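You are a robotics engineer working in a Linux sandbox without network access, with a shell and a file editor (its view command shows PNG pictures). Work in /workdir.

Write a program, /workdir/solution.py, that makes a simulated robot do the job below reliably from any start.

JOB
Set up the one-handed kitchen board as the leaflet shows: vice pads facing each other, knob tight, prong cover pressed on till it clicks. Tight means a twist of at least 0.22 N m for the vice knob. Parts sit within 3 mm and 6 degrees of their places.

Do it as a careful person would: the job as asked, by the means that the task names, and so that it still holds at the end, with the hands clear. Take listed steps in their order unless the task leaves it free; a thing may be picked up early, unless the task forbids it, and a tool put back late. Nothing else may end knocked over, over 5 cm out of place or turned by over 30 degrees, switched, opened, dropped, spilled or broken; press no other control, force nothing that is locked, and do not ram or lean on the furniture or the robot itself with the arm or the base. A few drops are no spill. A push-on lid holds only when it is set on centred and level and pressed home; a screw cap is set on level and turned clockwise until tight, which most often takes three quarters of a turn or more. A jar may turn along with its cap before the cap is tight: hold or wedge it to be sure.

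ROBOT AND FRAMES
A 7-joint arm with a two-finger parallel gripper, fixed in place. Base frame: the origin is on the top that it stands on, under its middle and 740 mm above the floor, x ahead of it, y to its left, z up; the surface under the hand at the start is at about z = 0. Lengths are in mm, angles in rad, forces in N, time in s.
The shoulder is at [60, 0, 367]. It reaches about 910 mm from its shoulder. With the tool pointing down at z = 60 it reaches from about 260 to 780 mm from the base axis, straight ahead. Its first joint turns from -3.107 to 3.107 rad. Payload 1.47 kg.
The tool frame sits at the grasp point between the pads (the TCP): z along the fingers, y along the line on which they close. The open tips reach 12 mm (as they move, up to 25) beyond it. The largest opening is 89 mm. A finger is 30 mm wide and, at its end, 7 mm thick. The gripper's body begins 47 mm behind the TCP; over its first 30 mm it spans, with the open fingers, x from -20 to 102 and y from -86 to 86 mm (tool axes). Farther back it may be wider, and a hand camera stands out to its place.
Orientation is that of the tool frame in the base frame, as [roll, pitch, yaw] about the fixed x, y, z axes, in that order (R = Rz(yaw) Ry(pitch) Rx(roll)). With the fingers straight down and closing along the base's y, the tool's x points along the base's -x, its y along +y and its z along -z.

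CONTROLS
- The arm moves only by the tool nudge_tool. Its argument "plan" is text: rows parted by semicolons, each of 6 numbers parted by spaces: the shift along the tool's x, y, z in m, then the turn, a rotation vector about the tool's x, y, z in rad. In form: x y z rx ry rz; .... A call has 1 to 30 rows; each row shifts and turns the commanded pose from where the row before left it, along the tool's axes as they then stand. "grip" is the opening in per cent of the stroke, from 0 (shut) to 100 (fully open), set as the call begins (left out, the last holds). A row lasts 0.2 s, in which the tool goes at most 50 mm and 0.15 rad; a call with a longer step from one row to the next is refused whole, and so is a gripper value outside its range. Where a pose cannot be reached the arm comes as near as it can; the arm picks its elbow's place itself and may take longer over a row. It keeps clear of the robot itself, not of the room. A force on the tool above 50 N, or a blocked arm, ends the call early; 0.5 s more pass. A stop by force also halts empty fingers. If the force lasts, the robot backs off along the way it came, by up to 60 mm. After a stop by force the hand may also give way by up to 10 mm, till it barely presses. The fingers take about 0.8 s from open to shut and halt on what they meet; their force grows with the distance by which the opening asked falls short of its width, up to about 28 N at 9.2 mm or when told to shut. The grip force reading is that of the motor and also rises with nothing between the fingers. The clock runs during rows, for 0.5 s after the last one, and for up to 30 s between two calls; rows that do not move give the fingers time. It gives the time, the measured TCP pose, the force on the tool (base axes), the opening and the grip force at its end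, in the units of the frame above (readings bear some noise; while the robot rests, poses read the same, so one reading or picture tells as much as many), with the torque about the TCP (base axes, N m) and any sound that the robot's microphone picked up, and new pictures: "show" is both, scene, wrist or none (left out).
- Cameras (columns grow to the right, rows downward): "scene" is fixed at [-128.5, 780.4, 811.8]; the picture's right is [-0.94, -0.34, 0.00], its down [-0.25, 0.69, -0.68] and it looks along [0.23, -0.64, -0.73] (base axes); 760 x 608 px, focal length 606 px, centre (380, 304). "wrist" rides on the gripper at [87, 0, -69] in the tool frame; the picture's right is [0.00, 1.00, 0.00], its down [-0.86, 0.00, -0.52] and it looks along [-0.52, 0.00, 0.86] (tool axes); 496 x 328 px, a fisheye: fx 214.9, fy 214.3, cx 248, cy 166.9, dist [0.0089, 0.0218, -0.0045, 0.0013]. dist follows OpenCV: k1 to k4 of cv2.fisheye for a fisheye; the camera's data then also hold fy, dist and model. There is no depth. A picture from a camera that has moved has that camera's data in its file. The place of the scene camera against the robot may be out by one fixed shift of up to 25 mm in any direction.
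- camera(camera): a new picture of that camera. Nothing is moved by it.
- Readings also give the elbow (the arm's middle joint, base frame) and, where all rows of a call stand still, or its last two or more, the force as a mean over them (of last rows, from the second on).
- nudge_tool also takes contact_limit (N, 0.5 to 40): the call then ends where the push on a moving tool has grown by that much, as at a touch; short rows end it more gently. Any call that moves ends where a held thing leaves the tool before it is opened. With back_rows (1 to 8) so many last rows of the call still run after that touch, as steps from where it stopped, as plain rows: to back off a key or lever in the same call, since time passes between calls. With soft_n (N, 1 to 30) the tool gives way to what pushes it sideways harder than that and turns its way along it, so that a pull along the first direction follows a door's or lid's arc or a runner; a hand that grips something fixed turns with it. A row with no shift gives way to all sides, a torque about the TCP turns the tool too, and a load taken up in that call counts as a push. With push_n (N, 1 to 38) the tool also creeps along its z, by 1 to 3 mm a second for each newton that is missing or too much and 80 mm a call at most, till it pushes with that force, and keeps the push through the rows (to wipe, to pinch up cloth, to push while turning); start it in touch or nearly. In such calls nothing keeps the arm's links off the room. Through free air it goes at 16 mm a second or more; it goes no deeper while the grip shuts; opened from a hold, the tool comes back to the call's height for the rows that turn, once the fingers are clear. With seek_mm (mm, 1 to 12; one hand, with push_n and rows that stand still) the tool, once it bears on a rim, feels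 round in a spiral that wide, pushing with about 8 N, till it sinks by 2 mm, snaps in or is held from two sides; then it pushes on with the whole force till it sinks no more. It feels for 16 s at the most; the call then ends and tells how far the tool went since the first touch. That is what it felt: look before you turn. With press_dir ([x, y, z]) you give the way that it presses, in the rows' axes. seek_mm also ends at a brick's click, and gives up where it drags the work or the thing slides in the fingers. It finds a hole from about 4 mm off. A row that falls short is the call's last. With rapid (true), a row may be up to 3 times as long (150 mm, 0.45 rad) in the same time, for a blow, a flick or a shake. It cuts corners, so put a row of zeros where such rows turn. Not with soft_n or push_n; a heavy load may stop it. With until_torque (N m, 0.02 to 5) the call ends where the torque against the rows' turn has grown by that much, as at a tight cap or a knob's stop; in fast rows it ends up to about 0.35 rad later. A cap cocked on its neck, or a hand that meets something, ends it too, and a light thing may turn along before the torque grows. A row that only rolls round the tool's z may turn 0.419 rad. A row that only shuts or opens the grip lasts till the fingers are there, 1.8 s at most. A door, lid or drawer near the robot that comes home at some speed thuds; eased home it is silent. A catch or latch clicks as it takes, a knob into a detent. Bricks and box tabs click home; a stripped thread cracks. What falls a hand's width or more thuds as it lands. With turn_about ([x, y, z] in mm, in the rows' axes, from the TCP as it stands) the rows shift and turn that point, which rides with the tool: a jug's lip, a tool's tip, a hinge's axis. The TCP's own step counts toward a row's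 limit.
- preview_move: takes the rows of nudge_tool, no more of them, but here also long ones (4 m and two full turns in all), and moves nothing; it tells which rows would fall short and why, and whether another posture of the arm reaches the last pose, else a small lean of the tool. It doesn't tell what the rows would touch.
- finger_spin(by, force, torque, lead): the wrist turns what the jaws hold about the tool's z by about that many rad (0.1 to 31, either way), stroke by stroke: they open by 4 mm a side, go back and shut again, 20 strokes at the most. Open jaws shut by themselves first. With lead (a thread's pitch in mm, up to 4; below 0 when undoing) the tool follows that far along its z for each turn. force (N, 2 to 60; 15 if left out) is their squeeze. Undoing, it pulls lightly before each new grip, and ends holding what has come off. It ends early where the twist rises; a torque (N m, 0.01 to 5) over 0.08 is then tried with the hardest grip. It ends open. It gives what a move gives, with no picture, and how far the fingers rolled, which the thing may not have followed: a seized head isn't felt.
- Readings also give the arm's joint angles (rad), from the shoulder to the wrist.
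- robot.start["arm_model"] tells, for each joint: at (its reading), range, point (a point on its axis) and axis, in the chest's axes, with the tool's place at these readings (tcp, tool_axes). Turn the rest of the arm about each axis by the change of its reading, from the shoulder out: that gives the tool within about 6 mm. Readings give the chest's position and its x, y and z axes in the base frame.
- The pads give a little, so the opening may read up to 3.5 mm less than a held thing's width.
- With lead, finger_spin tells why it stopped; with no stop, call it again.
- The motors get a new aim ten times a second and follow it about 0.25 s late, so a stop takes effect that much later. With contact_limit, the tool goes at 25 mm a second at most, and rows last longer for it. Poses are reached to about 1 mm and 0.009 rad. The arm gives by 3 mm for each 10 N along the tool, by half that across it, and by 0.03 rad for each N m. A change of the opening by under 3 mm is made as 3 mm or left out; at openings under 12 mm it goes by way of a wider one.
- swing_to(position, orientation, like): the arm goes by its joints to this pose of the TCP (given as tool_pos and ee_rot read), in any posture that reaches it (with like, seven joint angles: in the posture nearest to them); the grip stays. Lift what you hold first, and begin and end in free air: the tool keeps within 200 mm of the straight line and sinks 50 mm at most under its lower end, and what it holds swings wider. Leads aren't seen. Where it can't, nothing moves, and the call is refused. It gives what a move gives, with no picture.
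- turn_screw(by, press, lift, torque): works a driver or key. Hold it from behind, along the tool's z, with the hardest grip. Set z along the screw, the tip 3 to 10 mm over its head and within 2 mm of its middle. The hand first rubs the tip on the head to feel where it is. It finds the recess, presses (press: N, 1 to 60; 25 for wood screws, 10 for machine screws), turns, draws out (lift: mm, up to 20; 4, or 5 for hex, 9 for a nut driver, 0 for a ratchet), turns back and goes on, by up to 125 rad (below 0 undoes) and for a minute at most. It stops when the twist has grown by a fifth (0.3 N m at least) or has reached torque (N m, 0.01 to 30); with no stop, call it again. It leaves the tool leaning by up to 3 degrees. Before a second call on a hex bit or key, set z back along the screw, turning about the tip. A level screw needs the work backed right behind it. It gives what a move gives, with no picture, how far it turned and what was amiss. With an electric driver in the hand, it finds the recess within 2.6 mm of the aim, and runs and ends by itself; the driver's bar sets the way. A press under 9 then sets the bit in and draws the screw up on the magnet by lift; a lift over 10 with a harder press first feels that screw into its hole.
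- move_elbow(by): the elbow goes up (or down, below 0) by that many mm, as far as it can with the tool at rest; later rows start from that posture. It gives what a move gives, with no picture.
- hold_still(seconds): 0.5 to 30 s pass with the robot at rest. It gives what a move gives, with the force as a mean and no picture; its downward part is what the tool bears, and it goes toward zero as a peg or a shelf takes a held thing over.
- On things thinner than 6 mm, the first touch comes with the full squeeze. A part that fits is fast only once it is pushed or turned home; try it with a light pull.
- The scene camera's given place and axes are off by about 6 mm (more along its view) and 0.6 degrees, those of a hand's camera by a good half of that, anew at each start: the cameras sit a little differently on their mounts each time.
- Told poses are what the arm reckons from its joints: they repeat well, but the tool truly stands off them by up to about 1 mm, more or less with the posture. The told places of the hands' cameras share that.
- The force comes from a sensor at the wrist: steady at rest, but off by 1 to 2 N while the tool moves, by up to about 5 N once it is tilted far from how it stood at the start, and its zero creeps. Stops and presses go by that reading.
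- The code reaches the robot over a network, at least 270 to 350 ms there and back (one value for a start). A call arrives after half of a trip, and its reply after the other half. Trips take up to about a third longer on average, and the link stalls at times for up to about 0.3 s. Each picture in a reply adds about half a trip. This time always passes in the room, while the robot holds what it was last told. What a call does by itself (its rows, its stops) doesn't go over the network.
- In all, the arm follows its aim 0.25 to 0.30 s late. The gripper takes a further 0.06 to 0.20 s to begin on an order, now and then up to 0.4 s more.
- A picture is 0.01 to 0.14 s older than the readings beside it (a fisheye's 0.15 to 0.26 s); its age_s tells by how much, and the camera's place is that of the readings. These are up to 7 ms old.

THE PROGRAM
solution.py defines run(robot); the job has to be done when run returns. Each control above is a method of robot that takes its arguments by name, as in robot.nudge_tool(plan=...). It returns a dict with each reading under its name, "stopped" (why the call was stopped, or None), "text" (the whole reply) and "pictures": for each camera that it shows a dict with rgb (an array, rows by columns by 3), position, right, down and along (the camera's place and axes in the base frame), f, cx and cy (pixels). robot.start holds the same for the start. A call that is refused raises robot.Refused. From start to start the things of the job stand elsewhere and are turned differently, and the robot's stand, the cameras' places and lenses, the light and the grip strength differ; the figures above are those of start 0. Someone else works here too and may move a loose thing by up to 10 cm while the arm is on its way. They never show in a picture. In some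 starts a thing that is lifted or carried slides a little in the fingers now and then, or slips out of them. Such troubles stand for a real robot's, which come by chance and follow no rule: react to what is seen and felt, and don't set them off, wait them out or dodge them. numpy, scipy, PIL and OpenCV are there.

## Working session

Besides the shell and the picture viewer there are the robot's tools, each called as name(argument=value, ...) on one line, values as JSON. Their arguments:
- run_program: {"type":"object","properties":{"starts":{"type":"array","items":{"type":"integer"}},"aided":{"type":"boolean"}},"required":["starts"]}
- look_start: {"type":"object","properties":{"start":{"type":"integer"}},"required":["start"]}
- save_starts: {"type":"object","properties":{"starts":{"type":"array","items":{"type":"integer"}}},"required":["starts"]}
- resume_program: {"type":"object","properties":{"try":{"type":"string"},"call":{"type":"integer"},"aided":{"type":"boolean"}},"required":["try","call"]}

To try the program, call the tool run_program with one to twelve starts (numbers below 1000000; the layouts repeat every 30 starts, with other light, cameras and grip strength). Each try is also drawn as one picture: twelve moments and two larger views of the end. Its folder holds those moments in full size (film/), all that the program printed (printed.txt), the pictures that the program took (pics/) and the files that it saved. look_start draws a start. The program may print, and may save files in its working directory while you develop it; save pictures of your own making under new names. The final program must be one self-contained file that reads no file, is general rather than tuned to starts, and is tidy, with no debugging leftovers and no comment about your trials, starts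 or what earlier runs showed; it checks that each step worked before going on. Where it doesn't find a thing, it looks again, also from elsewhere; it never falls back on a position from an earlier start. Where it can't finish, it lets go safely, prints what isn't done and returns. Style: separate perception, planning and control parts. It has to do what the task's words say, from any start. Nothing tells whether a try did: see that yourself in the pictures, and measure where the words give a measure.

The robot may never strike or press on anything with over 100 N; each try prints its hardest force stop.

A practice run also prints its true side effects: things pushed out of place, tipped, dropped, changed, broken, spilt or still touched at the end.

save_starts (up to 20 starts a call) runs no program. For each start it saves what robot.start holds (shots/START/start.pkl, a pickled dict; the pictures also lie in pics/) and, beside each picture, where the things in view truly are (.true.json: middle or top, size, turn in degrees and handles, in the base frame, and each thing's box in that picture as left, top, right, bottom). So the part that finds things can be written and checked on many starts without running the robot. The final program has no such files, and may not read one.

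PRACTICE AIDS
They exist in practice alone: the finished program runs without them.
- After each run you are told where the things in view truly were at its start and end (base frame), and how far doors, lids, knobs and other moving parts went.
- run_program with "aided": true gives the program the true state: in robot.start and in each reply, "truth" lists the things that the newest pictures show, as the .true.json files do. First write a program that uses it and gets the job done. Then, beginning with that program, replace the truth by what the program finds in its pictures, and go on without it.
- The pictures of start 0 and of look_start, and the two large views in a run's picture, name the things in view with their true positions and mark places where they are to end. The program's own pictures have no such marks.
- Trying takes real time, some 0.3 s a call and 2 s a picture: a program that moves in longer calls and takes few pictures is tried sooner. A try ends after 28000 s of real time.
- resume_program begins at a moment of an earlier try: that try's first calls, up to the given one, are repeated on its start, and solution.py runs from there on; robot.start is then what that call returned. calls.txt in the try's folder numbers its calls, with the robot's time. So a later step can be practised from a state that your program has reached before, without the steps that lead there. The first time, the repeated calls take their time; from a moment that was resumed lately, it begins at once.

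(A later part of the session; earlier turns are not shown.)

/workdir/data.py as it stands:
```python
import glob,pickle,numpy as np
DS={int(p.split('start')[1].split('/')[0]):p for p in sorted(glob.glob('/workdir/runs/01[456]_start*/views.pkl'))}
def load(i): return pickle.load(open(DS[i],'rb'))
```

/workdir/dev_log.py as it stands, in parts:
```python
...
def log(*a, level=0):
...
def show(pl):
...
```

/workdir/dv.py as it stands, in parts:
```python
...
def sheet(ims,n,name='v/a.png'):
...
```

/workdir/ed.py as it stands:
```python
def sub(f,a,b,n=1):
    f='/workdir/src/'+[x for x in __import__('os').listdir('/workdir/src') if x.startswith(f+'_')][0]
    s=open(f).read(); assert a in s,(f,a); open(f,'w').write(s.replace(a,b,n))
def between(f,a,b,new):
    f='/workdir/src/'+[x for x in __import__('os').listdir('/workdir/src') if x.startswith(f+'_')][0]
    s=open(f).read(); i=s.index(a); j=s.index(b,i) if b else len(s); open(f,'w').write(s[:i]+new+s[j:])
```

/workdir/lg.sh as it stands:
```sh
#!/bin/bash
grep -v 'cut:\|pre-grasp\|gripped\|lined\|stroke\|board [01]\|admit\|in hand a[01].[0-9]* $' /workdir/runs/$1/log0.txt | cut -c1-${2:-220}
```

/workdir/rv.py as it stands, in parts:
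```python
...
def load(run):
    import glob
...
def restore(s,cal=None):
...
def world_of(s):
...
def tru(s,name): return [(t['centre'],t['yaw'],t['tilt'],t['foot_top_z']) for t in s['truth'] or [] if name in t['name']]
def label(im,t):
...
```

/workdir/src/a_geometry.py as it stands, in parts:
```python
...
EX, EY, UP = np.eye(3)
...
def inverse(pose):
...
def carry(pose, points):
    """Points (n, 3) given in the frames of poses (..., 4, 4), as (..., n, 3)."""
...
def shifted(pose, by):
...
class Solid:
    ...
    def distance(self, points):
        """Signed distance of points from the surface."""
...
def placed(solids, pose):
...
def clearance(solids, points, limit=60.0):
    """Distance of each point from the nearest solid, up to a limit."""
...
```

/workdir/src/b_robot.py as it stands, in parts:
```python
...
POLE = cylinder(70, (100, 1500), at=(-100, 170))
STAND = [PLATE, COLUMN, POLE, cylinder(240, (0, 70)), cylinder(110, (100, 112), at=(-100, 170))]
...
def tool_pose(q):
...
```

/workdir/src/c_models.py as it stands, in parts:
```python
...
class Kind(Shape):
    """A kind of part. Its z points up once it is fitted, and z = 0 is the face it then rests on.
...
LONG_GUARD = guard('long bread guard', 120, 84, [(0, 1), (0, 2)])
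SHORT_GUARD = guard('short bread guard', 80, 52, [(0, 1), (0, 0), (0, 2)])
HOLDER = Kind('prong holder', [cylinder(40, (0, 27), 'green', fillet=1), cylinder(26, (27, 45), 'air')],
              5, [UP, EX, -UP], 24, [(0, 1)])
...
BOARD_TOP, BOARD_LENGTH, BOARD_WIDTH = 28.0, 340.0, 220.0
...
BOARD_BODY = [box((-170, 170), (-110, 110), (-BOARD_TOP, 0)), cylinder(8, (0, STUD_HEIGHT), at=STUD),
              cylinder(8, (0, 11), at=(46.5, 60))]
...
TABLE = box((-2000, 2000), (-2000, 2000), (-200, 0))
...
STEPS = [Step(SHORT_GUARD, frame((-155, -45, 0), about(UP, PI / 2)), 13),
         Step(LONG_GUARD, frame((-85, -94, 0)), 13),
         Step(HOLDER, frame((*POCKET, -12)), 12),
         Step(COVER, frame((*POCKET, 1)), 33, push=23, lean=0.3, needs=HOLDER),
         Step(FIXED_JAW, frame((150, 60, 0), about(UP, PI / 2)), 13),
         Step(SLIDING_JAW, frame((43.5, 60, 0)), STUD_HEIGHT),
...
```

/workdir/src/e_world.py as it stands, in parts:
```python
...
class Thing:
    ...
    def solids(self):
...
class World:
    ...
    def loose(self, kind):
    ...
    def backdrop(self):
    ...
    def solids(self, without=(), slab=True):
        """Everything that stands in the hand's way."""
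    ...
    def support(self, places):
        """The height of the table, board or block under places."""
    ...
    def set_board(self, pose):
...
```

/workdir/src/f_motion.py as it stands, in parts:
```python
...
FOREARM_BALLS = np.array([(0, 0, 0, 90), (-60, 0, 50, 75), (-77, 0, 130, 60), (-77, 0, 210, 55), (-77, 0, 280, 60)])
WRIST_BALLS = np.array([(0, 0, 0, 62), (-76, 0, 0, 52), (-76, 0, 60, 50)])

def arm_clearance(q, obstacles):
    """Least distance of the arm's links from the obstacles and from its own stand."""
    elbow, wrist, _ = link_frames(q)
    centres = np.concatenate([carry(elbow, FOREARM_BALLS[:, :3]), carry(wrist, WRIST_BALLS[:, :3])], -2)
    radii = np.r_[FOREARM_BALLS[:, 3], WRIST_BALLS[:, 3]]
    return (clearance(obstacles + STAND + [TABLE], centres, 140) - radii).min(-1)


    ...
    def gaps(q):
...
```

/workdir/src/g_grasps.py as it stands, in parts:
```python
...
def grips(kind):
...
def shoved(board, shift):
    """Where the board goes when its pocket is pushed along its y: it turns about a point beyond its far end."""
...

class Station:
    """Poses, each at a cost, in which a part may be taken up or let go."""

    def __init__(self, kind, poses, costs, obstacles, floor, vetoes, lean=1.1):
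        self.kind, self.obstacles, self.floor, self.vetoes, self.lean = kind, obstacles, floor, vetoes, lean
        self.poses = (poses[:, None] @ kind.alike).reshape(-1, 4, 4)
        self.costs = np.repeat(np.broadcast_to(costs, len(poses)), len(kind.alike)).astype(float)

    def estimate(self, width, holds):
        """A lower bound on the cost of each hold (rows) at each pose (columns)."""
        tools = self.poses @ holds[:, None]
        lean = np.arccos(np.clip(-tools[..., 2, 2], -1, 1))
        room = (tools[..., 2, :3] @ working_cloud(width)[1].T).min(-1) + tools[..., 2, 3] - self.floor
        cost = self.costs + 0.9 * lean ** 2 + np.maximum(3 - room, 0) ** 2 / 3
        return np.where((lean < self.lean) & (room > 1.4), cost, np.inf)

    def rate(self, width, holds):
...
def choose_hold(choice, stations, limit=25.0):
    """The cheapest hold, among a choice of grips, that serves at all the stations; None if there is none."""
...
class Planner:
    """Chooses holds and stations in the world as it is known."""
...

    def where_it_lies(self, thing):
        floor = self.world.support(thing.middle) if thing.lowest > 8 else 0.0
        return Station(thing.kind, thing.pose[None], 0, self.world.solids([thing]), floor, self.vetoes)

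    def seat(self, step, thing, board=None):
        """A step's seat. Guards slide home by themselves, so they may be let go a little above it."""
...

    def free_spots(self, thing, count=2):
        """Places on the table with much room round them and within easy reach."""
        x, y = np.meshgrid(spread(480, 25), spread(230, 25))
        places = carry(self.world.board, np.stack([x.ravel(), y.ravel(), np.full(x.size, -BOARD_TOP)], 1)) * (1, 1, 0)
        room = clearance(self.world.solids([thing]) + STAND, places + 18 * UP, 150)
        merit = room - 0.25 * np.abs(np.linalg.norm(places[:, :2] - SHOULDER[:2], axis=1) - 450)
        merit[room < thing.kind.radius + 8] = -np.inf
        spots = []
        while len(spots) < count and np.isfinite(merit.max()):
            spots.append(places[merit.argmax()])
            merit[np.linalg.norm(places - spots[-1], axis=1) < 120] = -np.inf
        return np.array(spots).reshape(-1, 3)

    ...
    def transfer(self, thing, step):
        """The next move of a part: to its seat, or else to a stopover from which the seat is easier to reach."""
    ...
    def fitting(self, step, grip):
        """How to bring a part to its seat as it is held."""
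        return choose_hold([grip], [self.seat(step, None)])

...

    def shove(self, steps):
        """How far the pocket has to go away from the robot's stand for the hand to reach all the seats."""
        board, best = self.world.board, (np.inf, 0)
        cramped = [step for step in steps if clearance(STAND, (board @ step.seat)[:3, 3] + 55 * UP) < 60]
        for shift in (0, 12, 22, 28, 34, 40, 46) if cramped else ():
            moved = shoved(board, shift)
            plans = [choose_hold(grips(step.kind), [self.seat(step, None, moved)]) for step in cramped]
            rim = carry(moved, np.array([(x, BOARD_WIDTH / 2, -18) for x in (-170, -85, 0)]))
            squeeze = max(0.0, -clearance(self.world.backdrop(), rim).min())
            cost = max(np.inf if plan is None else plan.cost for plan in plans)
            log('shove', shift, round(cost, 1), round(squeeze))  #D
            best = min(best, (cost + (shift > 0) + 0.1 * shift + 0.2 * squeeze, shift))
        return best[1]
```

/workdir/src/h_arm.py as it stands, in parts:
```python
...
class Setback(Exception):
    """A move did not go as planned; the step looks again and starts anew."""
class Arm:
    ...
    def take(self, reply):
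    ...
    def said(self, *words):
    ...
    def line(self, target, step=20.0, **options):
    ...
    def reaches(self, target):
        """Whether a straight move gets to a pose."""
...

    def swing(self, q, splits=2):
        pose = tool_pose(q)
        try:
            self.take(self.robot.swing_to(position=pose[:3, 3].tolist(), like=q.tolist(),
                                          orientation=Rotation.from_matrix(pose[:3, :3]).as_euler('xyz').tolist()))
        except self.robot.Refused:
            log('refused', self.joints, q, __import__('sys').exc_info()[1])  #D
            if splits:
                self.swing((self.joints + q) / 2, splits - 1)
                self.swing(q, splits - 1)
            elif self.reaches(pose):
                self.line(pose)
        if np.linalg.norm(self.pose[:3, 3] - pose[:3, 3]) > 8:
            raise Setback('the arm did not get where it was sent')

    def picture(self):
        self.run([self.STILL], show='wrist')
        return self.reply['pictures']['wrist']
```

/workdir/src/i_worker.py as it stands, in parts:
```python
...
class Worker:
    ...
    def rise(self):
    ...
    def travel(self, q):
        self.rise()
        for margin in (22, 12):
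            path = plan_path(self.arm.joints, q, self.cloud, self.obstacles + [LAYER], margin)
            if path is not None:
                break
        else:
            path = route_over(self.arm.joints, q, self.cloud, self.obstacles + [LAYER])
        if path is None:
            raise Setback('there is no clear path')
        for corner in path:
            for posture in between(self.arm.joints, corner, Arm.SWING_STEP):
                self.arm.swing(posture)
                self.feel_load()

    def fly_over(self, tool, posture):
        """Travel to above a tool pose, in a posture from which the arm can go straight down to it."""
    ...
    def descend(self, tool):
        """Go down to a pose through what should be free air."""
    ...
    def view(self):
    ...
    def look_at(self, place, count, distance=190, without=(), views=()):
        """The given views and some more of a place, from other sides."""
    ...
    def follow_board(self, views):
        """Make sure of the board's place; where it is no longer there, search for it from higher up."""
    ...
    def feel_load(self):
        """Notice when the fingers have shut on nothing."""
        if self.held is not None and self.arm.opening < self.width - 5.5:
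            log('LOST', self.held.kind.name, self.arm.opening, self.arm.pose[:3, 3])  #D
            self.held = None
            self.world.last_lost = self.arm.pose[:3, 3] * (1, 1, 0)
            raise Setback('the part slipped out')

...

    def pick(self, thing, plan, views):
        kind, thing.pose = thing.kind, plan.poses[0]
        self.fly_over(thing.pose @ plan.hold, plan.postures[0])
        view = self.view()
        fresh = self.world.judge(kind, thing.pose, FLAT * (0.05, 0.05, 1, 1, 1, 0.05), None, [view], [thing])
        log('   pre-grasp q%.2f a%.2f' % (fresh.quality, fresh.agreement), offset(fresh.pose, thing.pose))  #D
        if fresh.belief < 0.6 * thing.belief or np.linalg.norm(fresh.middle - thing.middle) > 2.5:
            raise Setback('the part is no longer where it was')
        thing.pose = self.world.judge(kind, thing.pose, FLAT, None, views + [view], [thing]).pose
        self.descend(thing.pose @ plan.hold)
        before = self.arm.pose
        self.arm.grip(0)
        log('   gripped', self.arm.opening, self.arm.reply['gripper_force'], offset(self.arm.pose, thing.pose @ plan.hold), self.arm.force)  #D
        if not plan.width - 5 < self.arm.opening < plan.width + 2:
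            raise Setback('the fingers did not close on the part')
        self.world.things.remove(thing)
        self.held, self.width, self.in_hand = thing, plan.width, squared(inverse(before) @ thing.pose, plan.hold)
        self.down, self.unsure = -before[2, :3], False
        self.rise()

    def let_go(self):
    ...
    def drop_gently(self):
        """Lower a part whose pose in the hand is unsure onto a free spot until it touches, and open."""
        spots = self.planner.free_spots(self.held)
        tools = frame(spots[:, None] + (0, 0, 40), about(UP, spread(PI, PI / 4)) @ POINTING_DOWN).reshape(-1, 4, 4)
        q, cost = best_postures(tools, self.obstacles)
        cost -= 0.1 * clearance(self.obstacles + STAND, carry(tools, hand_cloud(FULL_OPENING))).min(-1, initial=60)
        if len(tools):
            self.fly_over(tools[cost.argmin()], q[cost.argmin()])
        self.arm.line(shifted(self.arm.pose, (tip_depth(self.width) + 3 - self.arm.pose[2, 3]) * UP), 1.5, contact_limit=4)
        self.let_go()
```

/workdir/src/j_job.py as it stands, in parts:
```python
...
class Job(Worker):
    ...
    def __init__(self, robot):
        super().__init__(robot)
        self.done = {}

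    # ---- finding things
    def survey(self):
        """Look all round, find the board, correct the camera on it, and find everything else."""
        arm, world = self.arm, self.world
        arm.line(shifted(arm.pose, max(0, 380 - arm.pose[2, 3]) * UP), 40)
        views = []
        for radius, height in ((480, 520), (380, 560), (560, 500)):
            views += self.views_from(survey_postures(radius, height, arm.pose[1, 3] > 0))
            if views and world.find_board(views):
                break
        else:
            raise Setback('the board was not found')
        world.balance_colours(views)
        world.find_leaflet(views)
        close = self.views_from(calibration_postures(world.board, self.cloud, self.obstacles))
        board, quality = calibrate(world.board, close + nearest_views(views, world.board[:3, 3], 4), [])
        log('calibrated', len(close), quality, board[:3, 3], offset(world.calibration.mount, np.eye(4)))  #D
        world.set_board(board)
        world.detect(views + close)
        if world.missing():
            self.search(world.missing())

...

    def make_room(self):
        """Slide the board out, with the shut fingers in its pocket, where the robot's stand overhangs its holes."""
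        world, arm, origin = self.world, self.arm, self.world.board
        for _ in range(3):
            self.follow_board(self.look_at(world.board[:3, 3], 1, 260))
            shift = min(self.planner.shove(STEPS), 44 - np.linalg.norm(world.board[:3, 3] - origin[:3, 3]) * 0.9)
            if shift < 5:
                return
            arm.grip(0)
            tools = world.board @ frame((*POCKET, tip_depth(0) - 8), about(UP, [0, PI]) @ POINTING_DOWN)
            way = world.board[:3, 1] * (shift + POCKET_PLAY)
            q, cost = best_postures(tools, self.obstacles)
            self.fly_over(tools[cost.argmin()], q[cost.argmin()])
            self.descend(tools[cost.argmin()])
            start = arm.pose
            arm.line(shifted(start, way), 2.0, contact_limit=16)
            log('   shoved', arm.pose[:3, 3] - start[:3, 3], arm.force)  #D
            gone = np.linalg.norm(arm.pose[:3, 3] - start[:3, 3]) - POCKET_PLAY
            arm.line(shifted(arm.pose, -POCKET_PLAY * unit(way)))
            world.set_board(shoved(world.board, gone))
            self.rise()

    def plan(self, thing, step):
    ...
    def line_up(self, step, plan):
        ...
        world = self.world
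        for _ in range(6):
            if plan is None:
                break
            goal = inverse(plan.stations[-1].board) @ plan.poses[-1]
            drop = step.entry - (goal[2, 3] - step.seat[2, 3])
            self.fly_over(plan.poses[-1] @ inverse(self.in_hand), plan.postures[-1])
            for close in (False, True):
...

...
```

```bash
cd /workdir && ./lg.sh 022_start7 | sed -n 14,120p
```

```text
  61   137  21 shove 34 1.6 0
  61   137  21 shove 40 1.5 6
  61   137  21 shove 46 1.5 12
  71   158  21    shoved [14.  -0.7 -0.7] [-7.4  0.3  2.8]
  76   167  22 ==== step short bread guard
  88   193  25 plan True c1.5 w12 [ 55 298  44] tilt0 [264 197  58] tilt0
 112   236  28    touch [ 0.001  0.785  0.175 -0.     0.     0.002] [ 0.2 -0.1  0.3] False
 118   245  30 inspect short bread guard q0.97 a0.89 [ 0.054  0.175  0.15  -0.017  0.    -0.   ]
 118   245  30 ==== step long bread guard
 129   271  33 plan True c2.0 w12 [131 474  47] tilt15 [207 143  61] tilt15
 143   297  35    in hand a0.61 [2.676 0.07  9.475 0.001 0.021 0.002]
 146   301  36    in hand a0.65 [-0.429 -0.056 -2.657  0.001  0.044  0.002]
 159   324  38    touch [ 0.151  0.422 -2.489 -0.011 -0.004 -0.001] [-1.   0.2  2.3] False
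 165   333  40 inspect long bread guard q0.97 a0.92 [-0.258  0.268  0.09   0.008  0.002 -0.001]
 165   333  40 ==== step prong holder
 175   354  43 plan True c2.7 w40 [184 575  40] tilt0 [355 134  55] tilt0
 203   407  46    touch [-0.038  0.548  0.205  0.    -0.001  0.002] [-0.2  0.4  1.4] False
 210   419  48 inspect prong holder q0.95 a0.41 [-0.457 -0.17  -0.048  0.008  0.007  0.   ]
 210   419  48 ==== step prong cover
 219   439  51 plan True c2.1 w48 [367 459  27] tilt0 [355 134  56] tilt0
 245   489  54    HEARD heard: snap stopped in row 19: the force on the tool changed by as much as was a
 245   489  54    touch [ 0.716  0.488 -0.014 -0.003  0.001  0.   ] [-0.8 -0.9  1.8] True
 251   499  56 inspect prong cover q1.00 a0.67 [-0.769  0.345 -0.139  0.     0.01   0.   ]
 251   499  56 ==== step fixed vice jaw
 263   529  59 plan True c3.5 w76 [418 349  26] tilt45 [ 351 -127   62] tilt45
 294   582  62    touch [ 0.398  0.382 13.711  0.003 -0.     0.004] [ 0.1 -0.2  0.2] False
 312   611  64    touch [ 0.353 -0.675  1.305  0.001  0.004 -0.002] [-0.2 -1.   1.3] False
 317   618  66 inspect fixed vice jaw q0.95 a0.78 [-0.487  0.078  0.215  0.002 -0.001 -0.   ]
 317   618  66 ==== step sliding vice jaw
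 330   646  69 plan True c1.6 w34 [ 442 -283   27] tilt0 [355 -17  55] tilt0
 342   672  71    in hand a0.63 [-0.489  0.132 -1.096  0.001 -0.014 -0.   ]
 342   672  71 SETBACK the part cannot be fitted as it is held
 346   681  71    HEARD heard: thud stopped: the held thing left the tool; the commanded pose is now the
 346   681  71    free_hand: the arm did not get where it was sent
 347   682  71 LOST sliding vice jaw 0.0 [ 480.7 -341.4  110.1]
 347   682  71    free_hand: the part slipped out
 348   684  71 search [ 481. -341.    0.] ['sliding vice jaw']
 366   723  76 plan True c1.6 w34 [ 481 -326   28] tilt0 [354 -17  55] tilt0
 396   779  79    touch [ 0.31   0.421  0.13  -0.001  0.    -0.003] [-0.5  0.   0.2] False
 403   789  81 inspect sliding vice jaw q0.95 a0.61 [ 0.132  0.471  0.088  0.002 -0.002 -0.005]
 403   789  81 ==== step vice knob
 414   812  84 plan True c2.0 w35 [ 302 -212   37] tilt0 [356  19  77] tilt0
 438   854  87    touch [-0.084  0.565  7.691 -0.002 -0.     0.002] [0.1 0.1 0.6] False
 438   854  87    rolls -0.8 4.3 [ 0.077  0.096 -0.012  2.859  0.002  0.185 -1.735]
 503  1023  89 inspect vice knob q0.76 a0.58 [-0.1    0.096 -0.112  0.024 -0.006  0.   ]
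 503  1023  89 ==== step jar peg
 514  1047  92 plan True c2.0 w22 [ 237 -396   47] tilt30 [209  -3  61] tilt30
 522  1068  94    in hand a0.65 [ 1.315 -0.01   2.241 -0.     0.002  0.   ]
 532  1088  96    touch [-0.084 -0.403  0.462  0.004  0.001 -0.001] [1.2 0.3 0.9] False
 538  1098  98 inspect jar peg q0.97 a0.73 [ 0.07  -0.503  0.366 -0.013  0.006 -0.   ]
 538  1098  98 ==== step jar peg
 548  1117 101 plan True c1.6 w22 [ 328 -397   47] tilt15 [290  -9  61] tilt15
 560  1143 102    HEARD heard: thud stopped: the held thing left the tool; the commanded pose is now the
 560  1143 102 SETBACK the arm did not get where it was sent
 561  1145 102 LOST jar peg 0.0 [ 407.9 -332.3  131.5]
 561  1145 102    free_hand: the part slipped out
 572  1168 105 plan True c1.3 w22 [ 142 -243   47] tilt15 [292  -6  61] tilt15
 592  1209 108    touch [ 0.28   0.09   0.444 -0.    -0.001 -0.005] [-0.2  0.   1.5] False
 598  1218 110 inspect jar peg q0.82 a0.67 [ 0.162 -0.444  0.094 -0.003  0.008 -0.   ]
 598  1218 110 ==== step jar peg
 609  1239 113 plan True c3.9 w22 [ 330 -363   27] tilt60 [259 -82  60] tilt30
 634  1288 116    touch [ 0.37  -0.089  0.057 -0.001 -0.001 -0.004] [ 0.2 -0.3  1.1] False
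 639  1296 118 inspect jar peg q0.83 a0.72 [-0.034 -0.65   0.361 -0.     0.001  0.   ]
 640  1298 118 END cpu 117 [296.534  41.126  27.588]
```

```bash
cd /workdir && grep -n 'gripped\|cut:\|LOST\|plan\|pre-grasp' runs/022_start0/log0.txt | awk '$2>240 && $2<400' | cut -c1-220; sed -n '/^3[3-5][0-9]/p' runs/022_start0/calls.txt | cut -c1-200 | head -30; grep -c . runs/022_start0/calls.txt
```

```text
92: 247   556  57 plan False c1.4 w34 [433 376  29] tilt0 [  45 -409   30] tilt0
93: 251   563  58    pre-grasp q1.00 a0.91 [ 0.135 -0.034 -0.08   0.     0.    -0.   ]
94: 253   571  58    gripped 34.0 27.8 [ 0.034 -0.035 -0.05  -0.001  0.002 -0.   ] [-0.18  0.32  0.28]
97: 271   608  60    cut: stopped in row 9: the force on the tool changed by as much as was aske [ 445.2 -321.4   35.2] [-0.1  0.2  0.4]
100: 282   635  63 plan False c1.6 w76 [ 444 -322   22] tilt0 [  46 -408   22] tilt0
101: 285   643  64    pre-grasp q0.98 a0.85 [ 0.32   0.193 -0.122  0.    -0.     0.002]
102: 288   652  64    gripped 76.0 27.8 [ 0.146 -0.126  0.018 -0.001 -0.001 -0.   ] [-0.24  0.26  0.09]
104: 296   673  65    cut: stopped in row 8: the force on the tool changed by as much as was aske [  46.  -408.5   21.6] [-0.6  0.2  0.2]
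107: 307   698  68 plan True c3.6 w76 [  32 -414   24] tilt60 [ 302 -126   58] tilt30
108: 311   704  69    pre-grasp q1.00 a0.88 [ 0.415  0.015  0.007 -0.     0.    -0.001]
109: 317   717  69    gripped 76.0 27.8 [-0.104 -0.085 -0.053 -0.    -0.004 -0.001] [-0.09  1.37  0.44]
110: 318   719  69    cut: stopped in row 6: the held thing left the tool; the commanded pose is  [  32.6 -414.    67.3] [0.1 1.1 0.3]
111: 318   719  69 LOST fixed vice jaw 32.9 [  32.6 -414.    67.3]
116: 338   762  74 plan True c3.6 w76 [  23 -413   24] tilt60 [ 302 -126   58] tilt30
117: 342   769  75    pre-grasp q1.00 a0.90 [ 0.48  -0.269 -0.012 -0.     0.    -0.   ]
118: 347   781  75    gripped 76.0 27.2 [-0.257 -0.314  0.51   0.001  0.003  0.001] [0.16 1.36 0.43]
119: 348   784  75    cut: stopped in row 7: the held thing left the tool; the commanded pose is  [  22.6 -413.4   73.9] [ 0.1  1.6 -0.2]
120: 348   784  75 LOST fixed vice jaw 34.0 [  22.6 -413.4   73.9]
125: 368   826  80 plan True c3.7 w76 [  34 -401   24] tilt60 [ 302 -126   58] tilt30
126: 372   834  81    pre-grasp q1.00 a0.90 [ 0.779 -0.025  0.015  0.    -0.    -0.   ]
127: 378   847  81    gripped 76.0 27.1 [-0.114  0.21  -0.119 -0.003 -0.007  0.003] [0.04 1.23 0.47]
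133: 391   875  83    cut: stopped in row 23: the force on the tool changed by as much as was ask [ 302.  -124.8   58.2] [0.1 0.  0.7]
330 686.2 s swing_to
331 687.3 s nudge_tool
332 690.2 s swing_to
333 691.2 s nudge_tool
334 697.5 s nudge_tool
335 697.8 s preview_move
336 698.2 s preview_move
337 699.7 s swing_to
338 701.2 s swing_to
339 702.6 s swing_to
340 703.0 s preview_move
341 704.0 s nudge_tool
342 710.9 s nudge_tool
343 711.9 s nudge_tool
344 713.0 s nudge_tool
345 714.1 s nudge_tool
346 715.2 s nudge_tool
347 717.2 s nudge_tool
348 719.2 s nudge_tool
349 720.7 s nudge_tool
350 722.8 s nudge_tool
351 724.4 s nudge_tool
352 726.1 s swing_to
353 727.7 s swing_to
354 728.7 s nudge_tool
355 731.1 s swing_to
356 733.4 s swing_to
357 734.5 s nudge_tool
358 737.6 s nudge_tool
359 739.3 s swing_to
723
```

```bash
cd /workdir && cat > q.py <<'E'
from rv import *
V=load('022_start0')
ims=[label(restore(V[k]).rgb if restore(V[k]).rgb.dtype==np.uint8 else (np.clip(restore(V[k]).rgb,0,1)*255).astype(np.uint8),k) for k in (58,59,69,70,71,75,76,81,82)]
sheet(ims,3)
for k in (69,70,75,76,81): print(k,tru(V[k],'fixed'))
E
OMP_NUM_THREADS=1 python q.py; cat dv.py
```

```text
69 [([51.0, -407.0, 10.0], -67.0, 90, [0.0, 19.0])]
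70 [([42.0, -407.0, 10.0], -71.0, 90, [0.0, 19.0])]
75 [([42.0, -407.0, 10.0], -71.0, 90, [0.0, 19.0])]
76 [([51.0, -391.0, 10.0], -60.0, 90, [0.0, 19.0])]
81 [([51.0, -391.0, 10.0], -60.0, 90, [0.0, 19.0])]
import glob,time,sys
for f in sorted(glob.glob('/workdir/src/*.py')): exec(compile(open(f).read(),f,'exec'))
from data import *
from util import L
np.set_printoptions(suppress=True,precision=3,linewidth=200)
def mkview(r,cal): return View(r['pictures']['wrist'],frame(r['tool_pos'],Rotation.from_euler('xyz',r['ee_rot']).as_matrix()),min(r['grip_width'],88.7),cal)
def tboard(T):
    B=[t for t in T if 'board' in t['name']][0]; return frame((*B['centre'][:2],28),about(UP,np.radians(B['yaw'])))
def draw(view,items,s=3,crop=None,occ=(),reach=2,wire=()):
    im=np.clip(view.rgb[...,::-1]*255,0,255).astype(np.uint8); im=cv2.resize(im,None,fx=s,fy=s,interpolation=cv2.INTER_CUBIC)
    for solids in items:
        e=Edges(solids,view,occ,reach)
        for p,w,m in zip(view.project(e.points),e.weights,e.misses):
            cv2.circle(im,tuple(((p+.5)*s-.5).round().astype(int).tolist()),1,(0,255,0) if w>.3 and abs(m)<.6 else (255,0,255) if w>.3 else (255,255,0),-1)
    for so in wire:
        for p in view.project(so.edges(2/view.scale(so.pose[:3,3]),view.eye)[0]): cv2.circle(im,tuple(((p+.5)*s-.5).round().astype(int).tolist()),0,(0,255,255),-1)
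    if crop is not None:
        c=((view.project(np.array(crop[0],float))+.5)*s).astype(int); h=crop[1]
        im=cv2.copyMakeBorder(im,h,h,h,h,0); c=np.clip(c,0,[496*s,328*s]); im=im[c[1]:c[1]+2*h,c[0]:c[0]+2*h]
    return im
def sheet(ims,n,name='v/a.png'):
    ims=list(ims)+[ims[0]*0]*(-len(ims)%n); cv2.imwrite(name,np.vstack([np.hstack(ims[k:k+n]) for k in range(0,len(ims),n)]))
```

View /workdir/v/a.png

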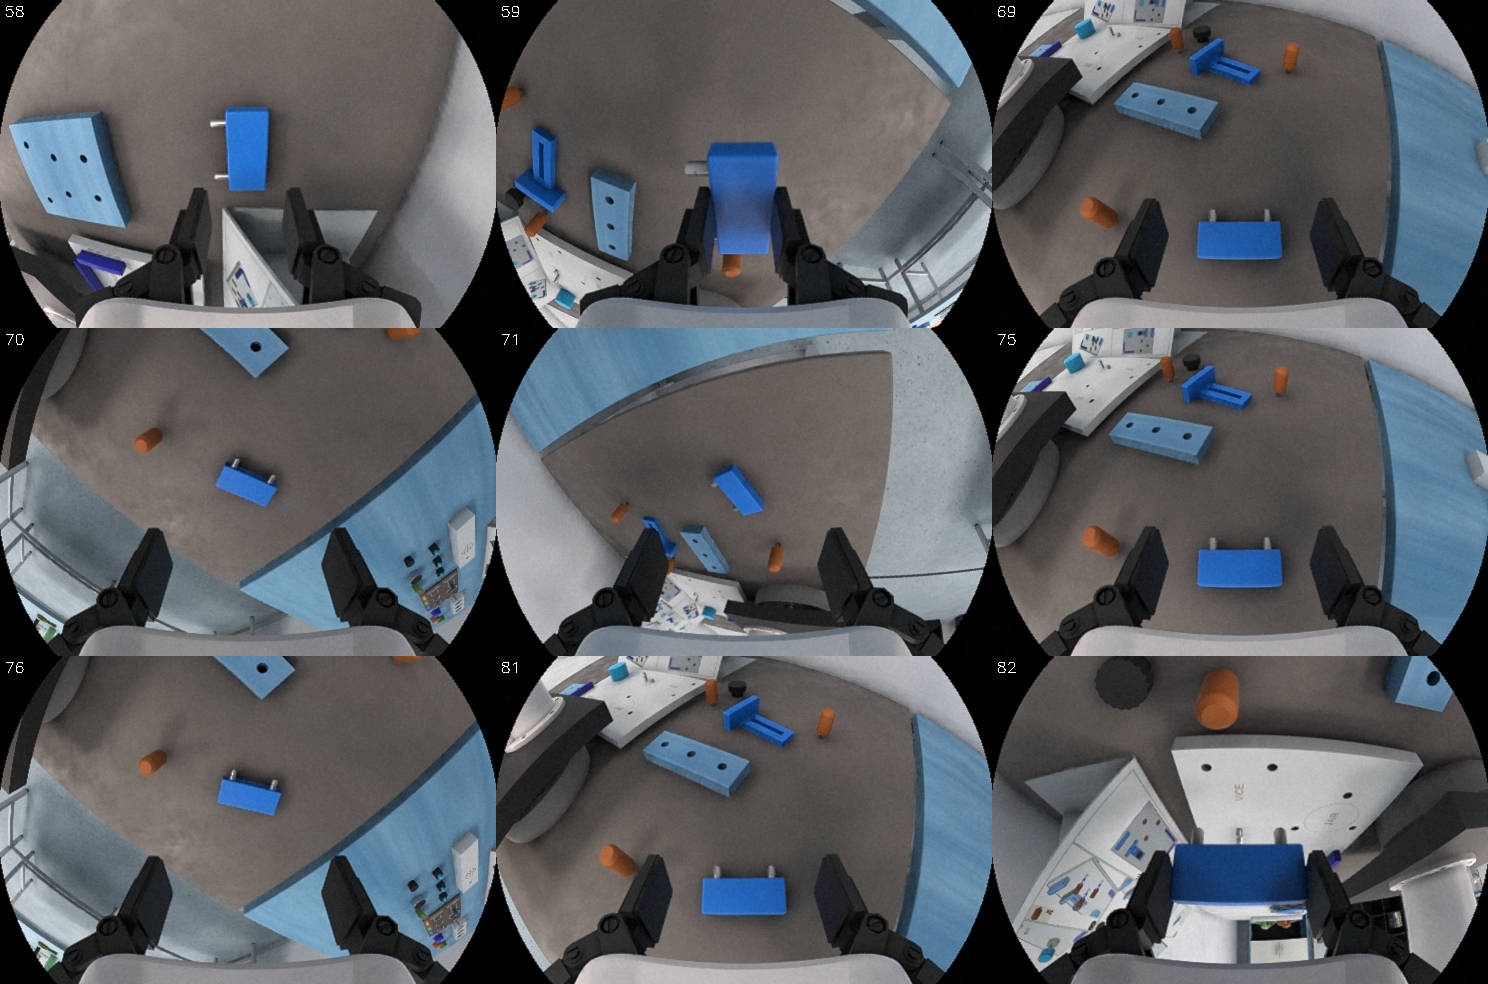

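```bash
cd /workdir && for s in 0 1 2 5 7 9; do echo "== $s"; grep -B1 'stroke' runs/022_start$s/log0.txt | cut -c1-190 | tail -5; done; grep -h 'touch\|HEARD' runs/022_start*/log0.txt | grep -v thud | awk '/HEARD/ {print} /True/ {print}' | cut -c1-160
```

```text
== 0
 512  1149  99    stroke 22.8 0.01 [-2.7 -1.2  0.1] [-0.7  0.4 -4. ] 3.2
 521  1172  99    stroke 27.6 0.02 [ 2.2 -3.1 -1.3] [ 0.5 -1.3 -4.6] 2.6
 528  1192  99    stroke 32.3 0.05 [ 1.1 -0.9 -4.1] [-0.1 -0.3 -5.4] 1.8
 537  1215  99    cut: stopped in row 15: the torque grew by the amount asked; the commanded  [314.   17.6  73.3] [-0.4  1.4 -3.2]
 537  1215  99    stroke 36.4 -0.32 [-0.4  1.4 -3.2] [-0.5  0.4 -7.5] -0.3
== 1
 512  1277 111    stroke 25.4 0.01 [ 2.4 -1.5  0.3] [-0.3  0.4 -4.8] 2.2
 521  1300 111    stroke 30.2 -0.01 [ 2.6  0.  -3.1] [-0.4  0.3 -6. ] 1.0
 530  1323 111    stroke 35.1 0.01 [ 1.4 -0.4 -3.3] [-0.4 -0.4 -6.8] 0.2
 538  1340 111    cut: stopped in row 21: the torque grew by the amount asked; the commanded  [299.2  69.1  72.4] [ 0.5  1.  -1.5]
 538  1340 111    stroke 36.9 -0.27 [ 0.5  1.  -1.5] [-0.1 -0.1 -8.9] -1.9
== 2
 472   995  99    stroke 20.7 0.02 [-0.3  0.   0.1] [ 0.4 -0.4 -3.7] 3.1
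 481  1018  99    stroke 25.0 0.04 [-0.3 -3.2 -0.1] [-1.2 -0.1 -4.9] 1.9
 490  1041  99    stroke 29.4 -0.01 [ 0.4 -1.   0.2] [ 0.1 -0.4 -5.8] 1.0
 499  1063  99    cut: stopped in row 12: the torque grew by the amount asked; the commanded  [ 349.7 -328.9   77.9] [ 2.2 -1.8  0.2]
 499  1063  99    stroke 32.9 -0.27 [ 2.2 -1.8  0.2] [ 0.3  0.3 -6.7] 0.1
== 5
 420   925  80    stroke 21.4 0.02 [1.6 3.5 0.3] [ 0.5  0.2 -4. ] 4.0
 429   948  80    stroke 25.8 0.01 [ 1.1 -0.5 -0.8] [ 0.   0.  -5.4] 2.6
 438   972  80    stroke 30.2 0.02 [-2.4  0.4  0.2] [-0.1 -0.3 -5.5] 2.5
 447   992  80    cut: stopped in row 4: the torque grew by the amount asked; the commanded p [437.7 -57.8  78.3] [ 0.  -1.   0.3]
 447   992  80    stroke 33.0 -0.3 [ 0.  -1.   0.3] [-0.6 -1.3 -7.2] 0.8
== 7
 474   954  87    stroke 22.9 0.01 [ 0.6  0.1 -3.8] [-0.8  0.3 -4.1] 3.6
 483   977  87    stroke 27.5 0.02 [ 2.  -1.1 -3.2] [ 0.8 -0.9 -5.5] 2.2
 490   997  87    stroke 32.0 0.0 [-0.1 -3.8  0. ] [-0.5 -1.3 -6.7] 1.0
 497  1014  87    cut: stopped in row 3: the torque grew by the amount asked; the commanded p [356.1  18.8  77.5] [-1.6 -0.1 -0.1]
 497  1014  87    stroke 34.8 -0.38 [-1.6 -0.1 -0.1] [ 0.3 -0.5 -7.2] 0.5
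== 9
 425   910  92    stroke 23.7 0.01 [ 2.2 -0.3 -0.3] [-0.2 -0.2 -4.2] 3.4
 434   932  92    stroke 28.7 0.01 [ 1.5 -4.2  0.6] [-0.2 -0.3 -4.9] 2.7
 441   954  92    stroke 33.5 0.06 [-2.5 -1.   1.7] [-0.1 -0.4 -6.9] 0.7
 450   975  92    cut: stopped in row 8: the torque grew by the amount asked; the commanded p [300.1 119.2  78.8] [ 1.1 -0.5 -0.2]
 450   975  92    stroke 37.1 -0.24 [ 1.1 -0.5 -0.2] [-0.2 -0.6 -7. ] 0.6
 225   513  52    HEARD heard: snap
 225   513  52    touch [ 0.741  1.187 -3.005 -0.002  0.    -0.004] [-4.3 -3.  21.2] True
 270   752  72    HEARD heard: snap stopped in row 18: the force on the tool changed by as much as was a
 270   752  72    touch [ 1.197  0.408 -3.89  -0.     0.     0.007] [-0.3 -0.2  2.7] True
 252   524  66    HEARD heard: snap stopped in row 21: the force on the tool changed by as much as was a
 252   524  66    touch [-0.36   0.087  0.35   0.002  0.001  0.   ] [-0.2  0.2  1.7] True
 214   464  50    HEARD heard: snap stopped in row 22: the force on the tool changed by as much as was a
 214   464  50    touch [-0.604 -1.127 -0.07   0.003 -0.002  0.001] [0.1 1.7 1.5] True
 245   489  54    HEARD heard: snap stopped in row 19: the force on the tool changed by as much as was a
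 245   489  54    touch [ 0.716  0.488 -0.014 -0.003  0.001  0.   ] [-0.8 -0.9  1.8] True
 256   548  67    HEARD heard: snap stopped in row 20: the force on the tool changed by as much as was a
 256   548  67    touch [ 0.317  0.087  0.656  0.002  0.    -0.003] [0.  0.2 0.6] True
```

```bash
cd /workdir && cat > q.py <<'E'
from rv import *
exec(open('dev_log.py').read().split('def show')[1].join(['def show','']).split('def watch')[0])
V=load('022_start1')
w=world_of(V[34]); P=Planner(w); th=w.loose(LONG_GUARD)[0]; st=STEPS[1]
print(show(choose_hold(grips(LONG_GUARD),[P.seat(st,th)])))
print(show(choose_hold(grips(LONG_GUARD),[P.seat(st,None,w.board)])))
for sh in (12,22,28):
    w.set_board(shoved(V[34]['board'],sh)); t=time.time()
    print(sh,show(choose_hold(grips(LONG_GUARD),[P.seat(st,th)])), show(P.transfer(th,st)[0]),time.time()-t)
E
OMP_NUM_THREADS=1 python q.py
```

```text
NONE
c5.9 w12 [146 244  61] tilt45
12 NONE NONE 21.99961566925049
22 c3.6 w12 [171 228  61] tilt30 c3.9 w12 [ -7 535  41] tilt30 [171 228  61] tilt30 1.6132264137268066
28 c3.0 w12 [176 215  61] tilt45 c3.2 w12 [ -6 533  37] tilt30 [177 226  60] tilt30 1.0502917766571045
```

```bash
cd /workdir && cat > e1.py <<'E'
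from ed import *
# ---- planner
between('g','class Station:','    def estimate', '''class Station:
    """Poses, each at a cost, in which a part may be taken up or let go."""

    def __init__(self, kind, poses, costs, obstacles, floor, vetoes, lean=1.1):
        self.kind, self.obstacles, self.floor, self.vetoes, self.lean = kind, obstacles, floor, vetoes, lean
        self.poses = (poses[:, None] @ kind.alike).reshape(-1, 4, 4)
        self.costs = np.repeat(np.broadcast_to(costs, len(poses)), len(kind.alike)).astype(float)

''')
between('g','    def where_it_lies','    def free_spots','''    def where_it_lies(self, thing, lean=1.1):
        floor = self.world.support(thing.middle) if thing.lowest > 8 else 0.0
        return Station(thing.kind, thing.pose[None], 0, self.world.solids([thing]), floor, self.vetoes, lean)

    def seat_on(self, board, step, obstacles):
        """A step's seat. Guards slide home by themselves, so they may be let go a little above it."""
        lifts = np.array([0, 4, 8] if step.kind in GUARDS else [0])
        poses = shifted(board @ step.seat, np.outer(lifts, UP))
        return Station(step.kind, poses, (lifts > 0) * 0.5 + 0.08 * lifts, obstacles, BOARD_TOP, self.vetoes, step.lean)

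    def seat(self, step, thing=None):
        return self.seat_on(self.world.board, step, self.world.solids([thing], slab=False))

''')
sub('g','[self.seat(step, None)]','[self.seat(step)]')
between('g','    def shove(self',None,'''    def seat_cost(self, board, index):
        """How awkward a step's seat would be with the board at a pose and the earlier parts in place."""
        earlier = [solid for step in STEPS[:index] for solid in placed(step.kind.solids, board @ step.seat)]
        obstacles = earlier + placed(BOARD_BODY[1:], board) + self.world.backdrop()
        plan = choose_hold(grips(STEPS[index].kind), [self.seat_on(board, STEPS[index], obstacles)], 12)
        return 100 if plan is None else plan.cost

    def shove(self, first):
        """How far the pocket has to go away from the robot's stand for the hand to reach the seats from a step on."""
        board, best = self.world.board, (np.inf, 0)
        cramped = [index for index in range(first, len(STEPS))
                   if clearance(STAND, (board @ STEPS[index].seat)[:3, 3] + 55 * UP) < 60]
        for shift in (0, 14, 22, 28, 34, 40, 46) if cramped else ():
            moved = shoved(board, shift)
            rim = carry(moved, np.array([(x, BOARD_WIDTH / 2, -18) for x in (-170, -85, 0)]))
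            price = (shift > 0) + 0.07 * shift + 0.2 * max(0.0, -clearance(self.world.backdrop(), rim).min())
            if price + 1.5 < best[0]:
                best = min(best, (price + max(self.seat_cost(moved, index) for index in cramped), shift))
                log('shove', shift, round(price, 1), best)  #D
        return best[1]


''')
sub('c',"HOLDER = Kind(","GUARDS = (SHORT_GUARD, LONG_GUARD)\nHOLDER = Kind(")
# ---- pole
sub('f','''    return (clearance(obstacles + STAND + [TABLE], centres, 140) - radii).min(-1)''',
'''    gaps = clearance(obstacles + STAND + [TABLE], centres, 140) - radii
    return np.minimum(gaps.min(-1), POLE.distance(centres[..., 0, :]) - ELBOW_TO_POLE)''')
sub('f',"WRIST_BALLS = ","ELBOW_TO_POLE = 125.0\nWRIST_BALLS = ")
# ---- arm
between('h','    def swing(self','    def picture','''    def swing(self, q, splits=2):
        """Go to a posture by the joints; False where the tool did not get there."""
        pose = tool_pose(q)
        try:
            self.take(self.robot.swing_to(position=pose[:3, 3].tolist(), like=q.tolist(),
                                          orientation=Rotation.from_matrix(pose[:3, :3]).as_euler('xyz').tolist()))
        except self.robot.Refused:
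            log('refused', self.joints, q, __import__('sys').exc_info()[1])  #D
            if splits:
                return self.swing((self.joints + q) / 2, splits - 1) and self.swing(q, splits - 1)
            if self.reaches(pose):
                self.line(pose, 5, contact_limit=15)
        return np.linalg.norm(self.pose[:3, 3] - pose[:3, 3]) < 8

''')
sub('i','''                self.arm.swing(posture)
                self.feel_load()
''','''                arrived = self.arm.swing(posture)
                self.feel_load()
                if not arrived:
                    raise Setback('the arm did not get where it was sent')
''')
sub('i',"self.held is not None and self.arm.opening < self.width - 5.5:","self.held is not None and (self.arm.opening < self.width - 5.5 or self.arm.said('left the tool')):")
sub('i','''        self.down, self.unsure = -before[2, :3], False
        self.rise()
''','''        self.down, self.unsure = -before[2, :3], False
''')
sub('i','    def pick(self, thing, plan, views):\n','    def take_hold(self, thing, plan, views):\n        """Make sure from above that a part still lies where it was seen, and close the fingers on it."""\n')
# ---- job
sub('j','''        self.done = {}
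''','''        self.done, self.troubles = {}, {}
        self.board_origin = None
''')
sub('j','''        world.set_board(board)
''','''        world.set_board(board)
        self.board_origin = board[:3, 3]
''')
between('j','    def make_room','            if shift < 5','''    def make_room(self, index):
        """Slide the board out, with the shut fingers in its pocket, where the robot's stand overhangs its holes."""
        world, arm = self.world, self.arm
        for _ in range(3):
            shift = min(self.planner.shove(index), 44 - 0.9 * np.linalg.norm(world.board[:3, 3] - self.board_origin))
''')
sub('j','''            self.fly_over(tools[cost.argmin()], q[cost.argmin()])
            self.descend(tools[cost.argmin()])
            start = arm.pose
''','''            self.fly_over(tools[cost.argmin()], q[cost.argmin()])
            self.follow_board([self.view()])
            self.descend(tools[cost.argmin()])
            start = arm.pose
''')
sub('j','''            world.set_board(shoved(world.board, gone))
            self.rise()
''','''            world.set_board(shoved(world.board, gone))
            self.follow_board(self.look_at(world.board[:3, 3], 1, 260))
''')
sub('j','''        for _ in range(6):
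            if plan is None:
                break
            goal = inverse(plan.stations[-1].board) @ plan.poses[-1]
            drop =''','''        for _ in range(6):
            plan = self.planner.fitting(step, self.grip)
            if plan is None:
                break
            goal = inverse(world.board) @ plan.poses[-1]
            drop =''')
E
python e1.py; grep -n 'stations' src/*.py
```

```text
src/g_grasps.py:11:# One hold, with the part's pose and the arm's posture at each of its stations.
src/g_grasps.py:12:Plan = namedtuple('Plan', 'cost width hold poses postures stations')
src/g_grasps.py:123:def rate_holds(grip, rows, stations):
src/g_grasps.py:124:    """The best of some holds of a grip for all the stations, or None."""
src/g_grasps.py:126:    for station in stations:
src/g_grasps.py:136:        return Plan(total[k], grip.width, grip.holds[rows[k]], [p[k] for p, _ in picks], [q[k] for _, q in picks], stations)
src/g_grasps.py:140:def lower_bounds(grip, stations):
src/g_grasps.py:141:    return grip.costs + sum(station.estimate(grip.width, grip.holds).min(1) for station in stations)
src/g_grasps.py:144:def choose_hold(choice, stations, limit=25.0):
src/g_grasps.py:145:    """The cheapest hold, among a choice of grips, that serves at all the stations; None if there is none."""
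src/g_grasps.py:147:    batch = max(2, 120 // max(len(station.poses) for station in stations))
src/g_grasps.py:149:        bounds = lower_bounds(grip, stations)
src/g_grasps.py:155:            plan = rate_holds(grip, rows, stations)
src/g_grasps.py:162:    """Chooses holds and stations in the world as it is known."""
src/g_grasps.py:198:        kind, spots, stations = thing.kind, self.free_spots(thing), []
src/g_grasps.py:203:            stations.append(Station(kind, poses, wobble, self.world.solids([thing]), 0.0, self.vetoes))
src/g_grasps.py:204:        return stations
```

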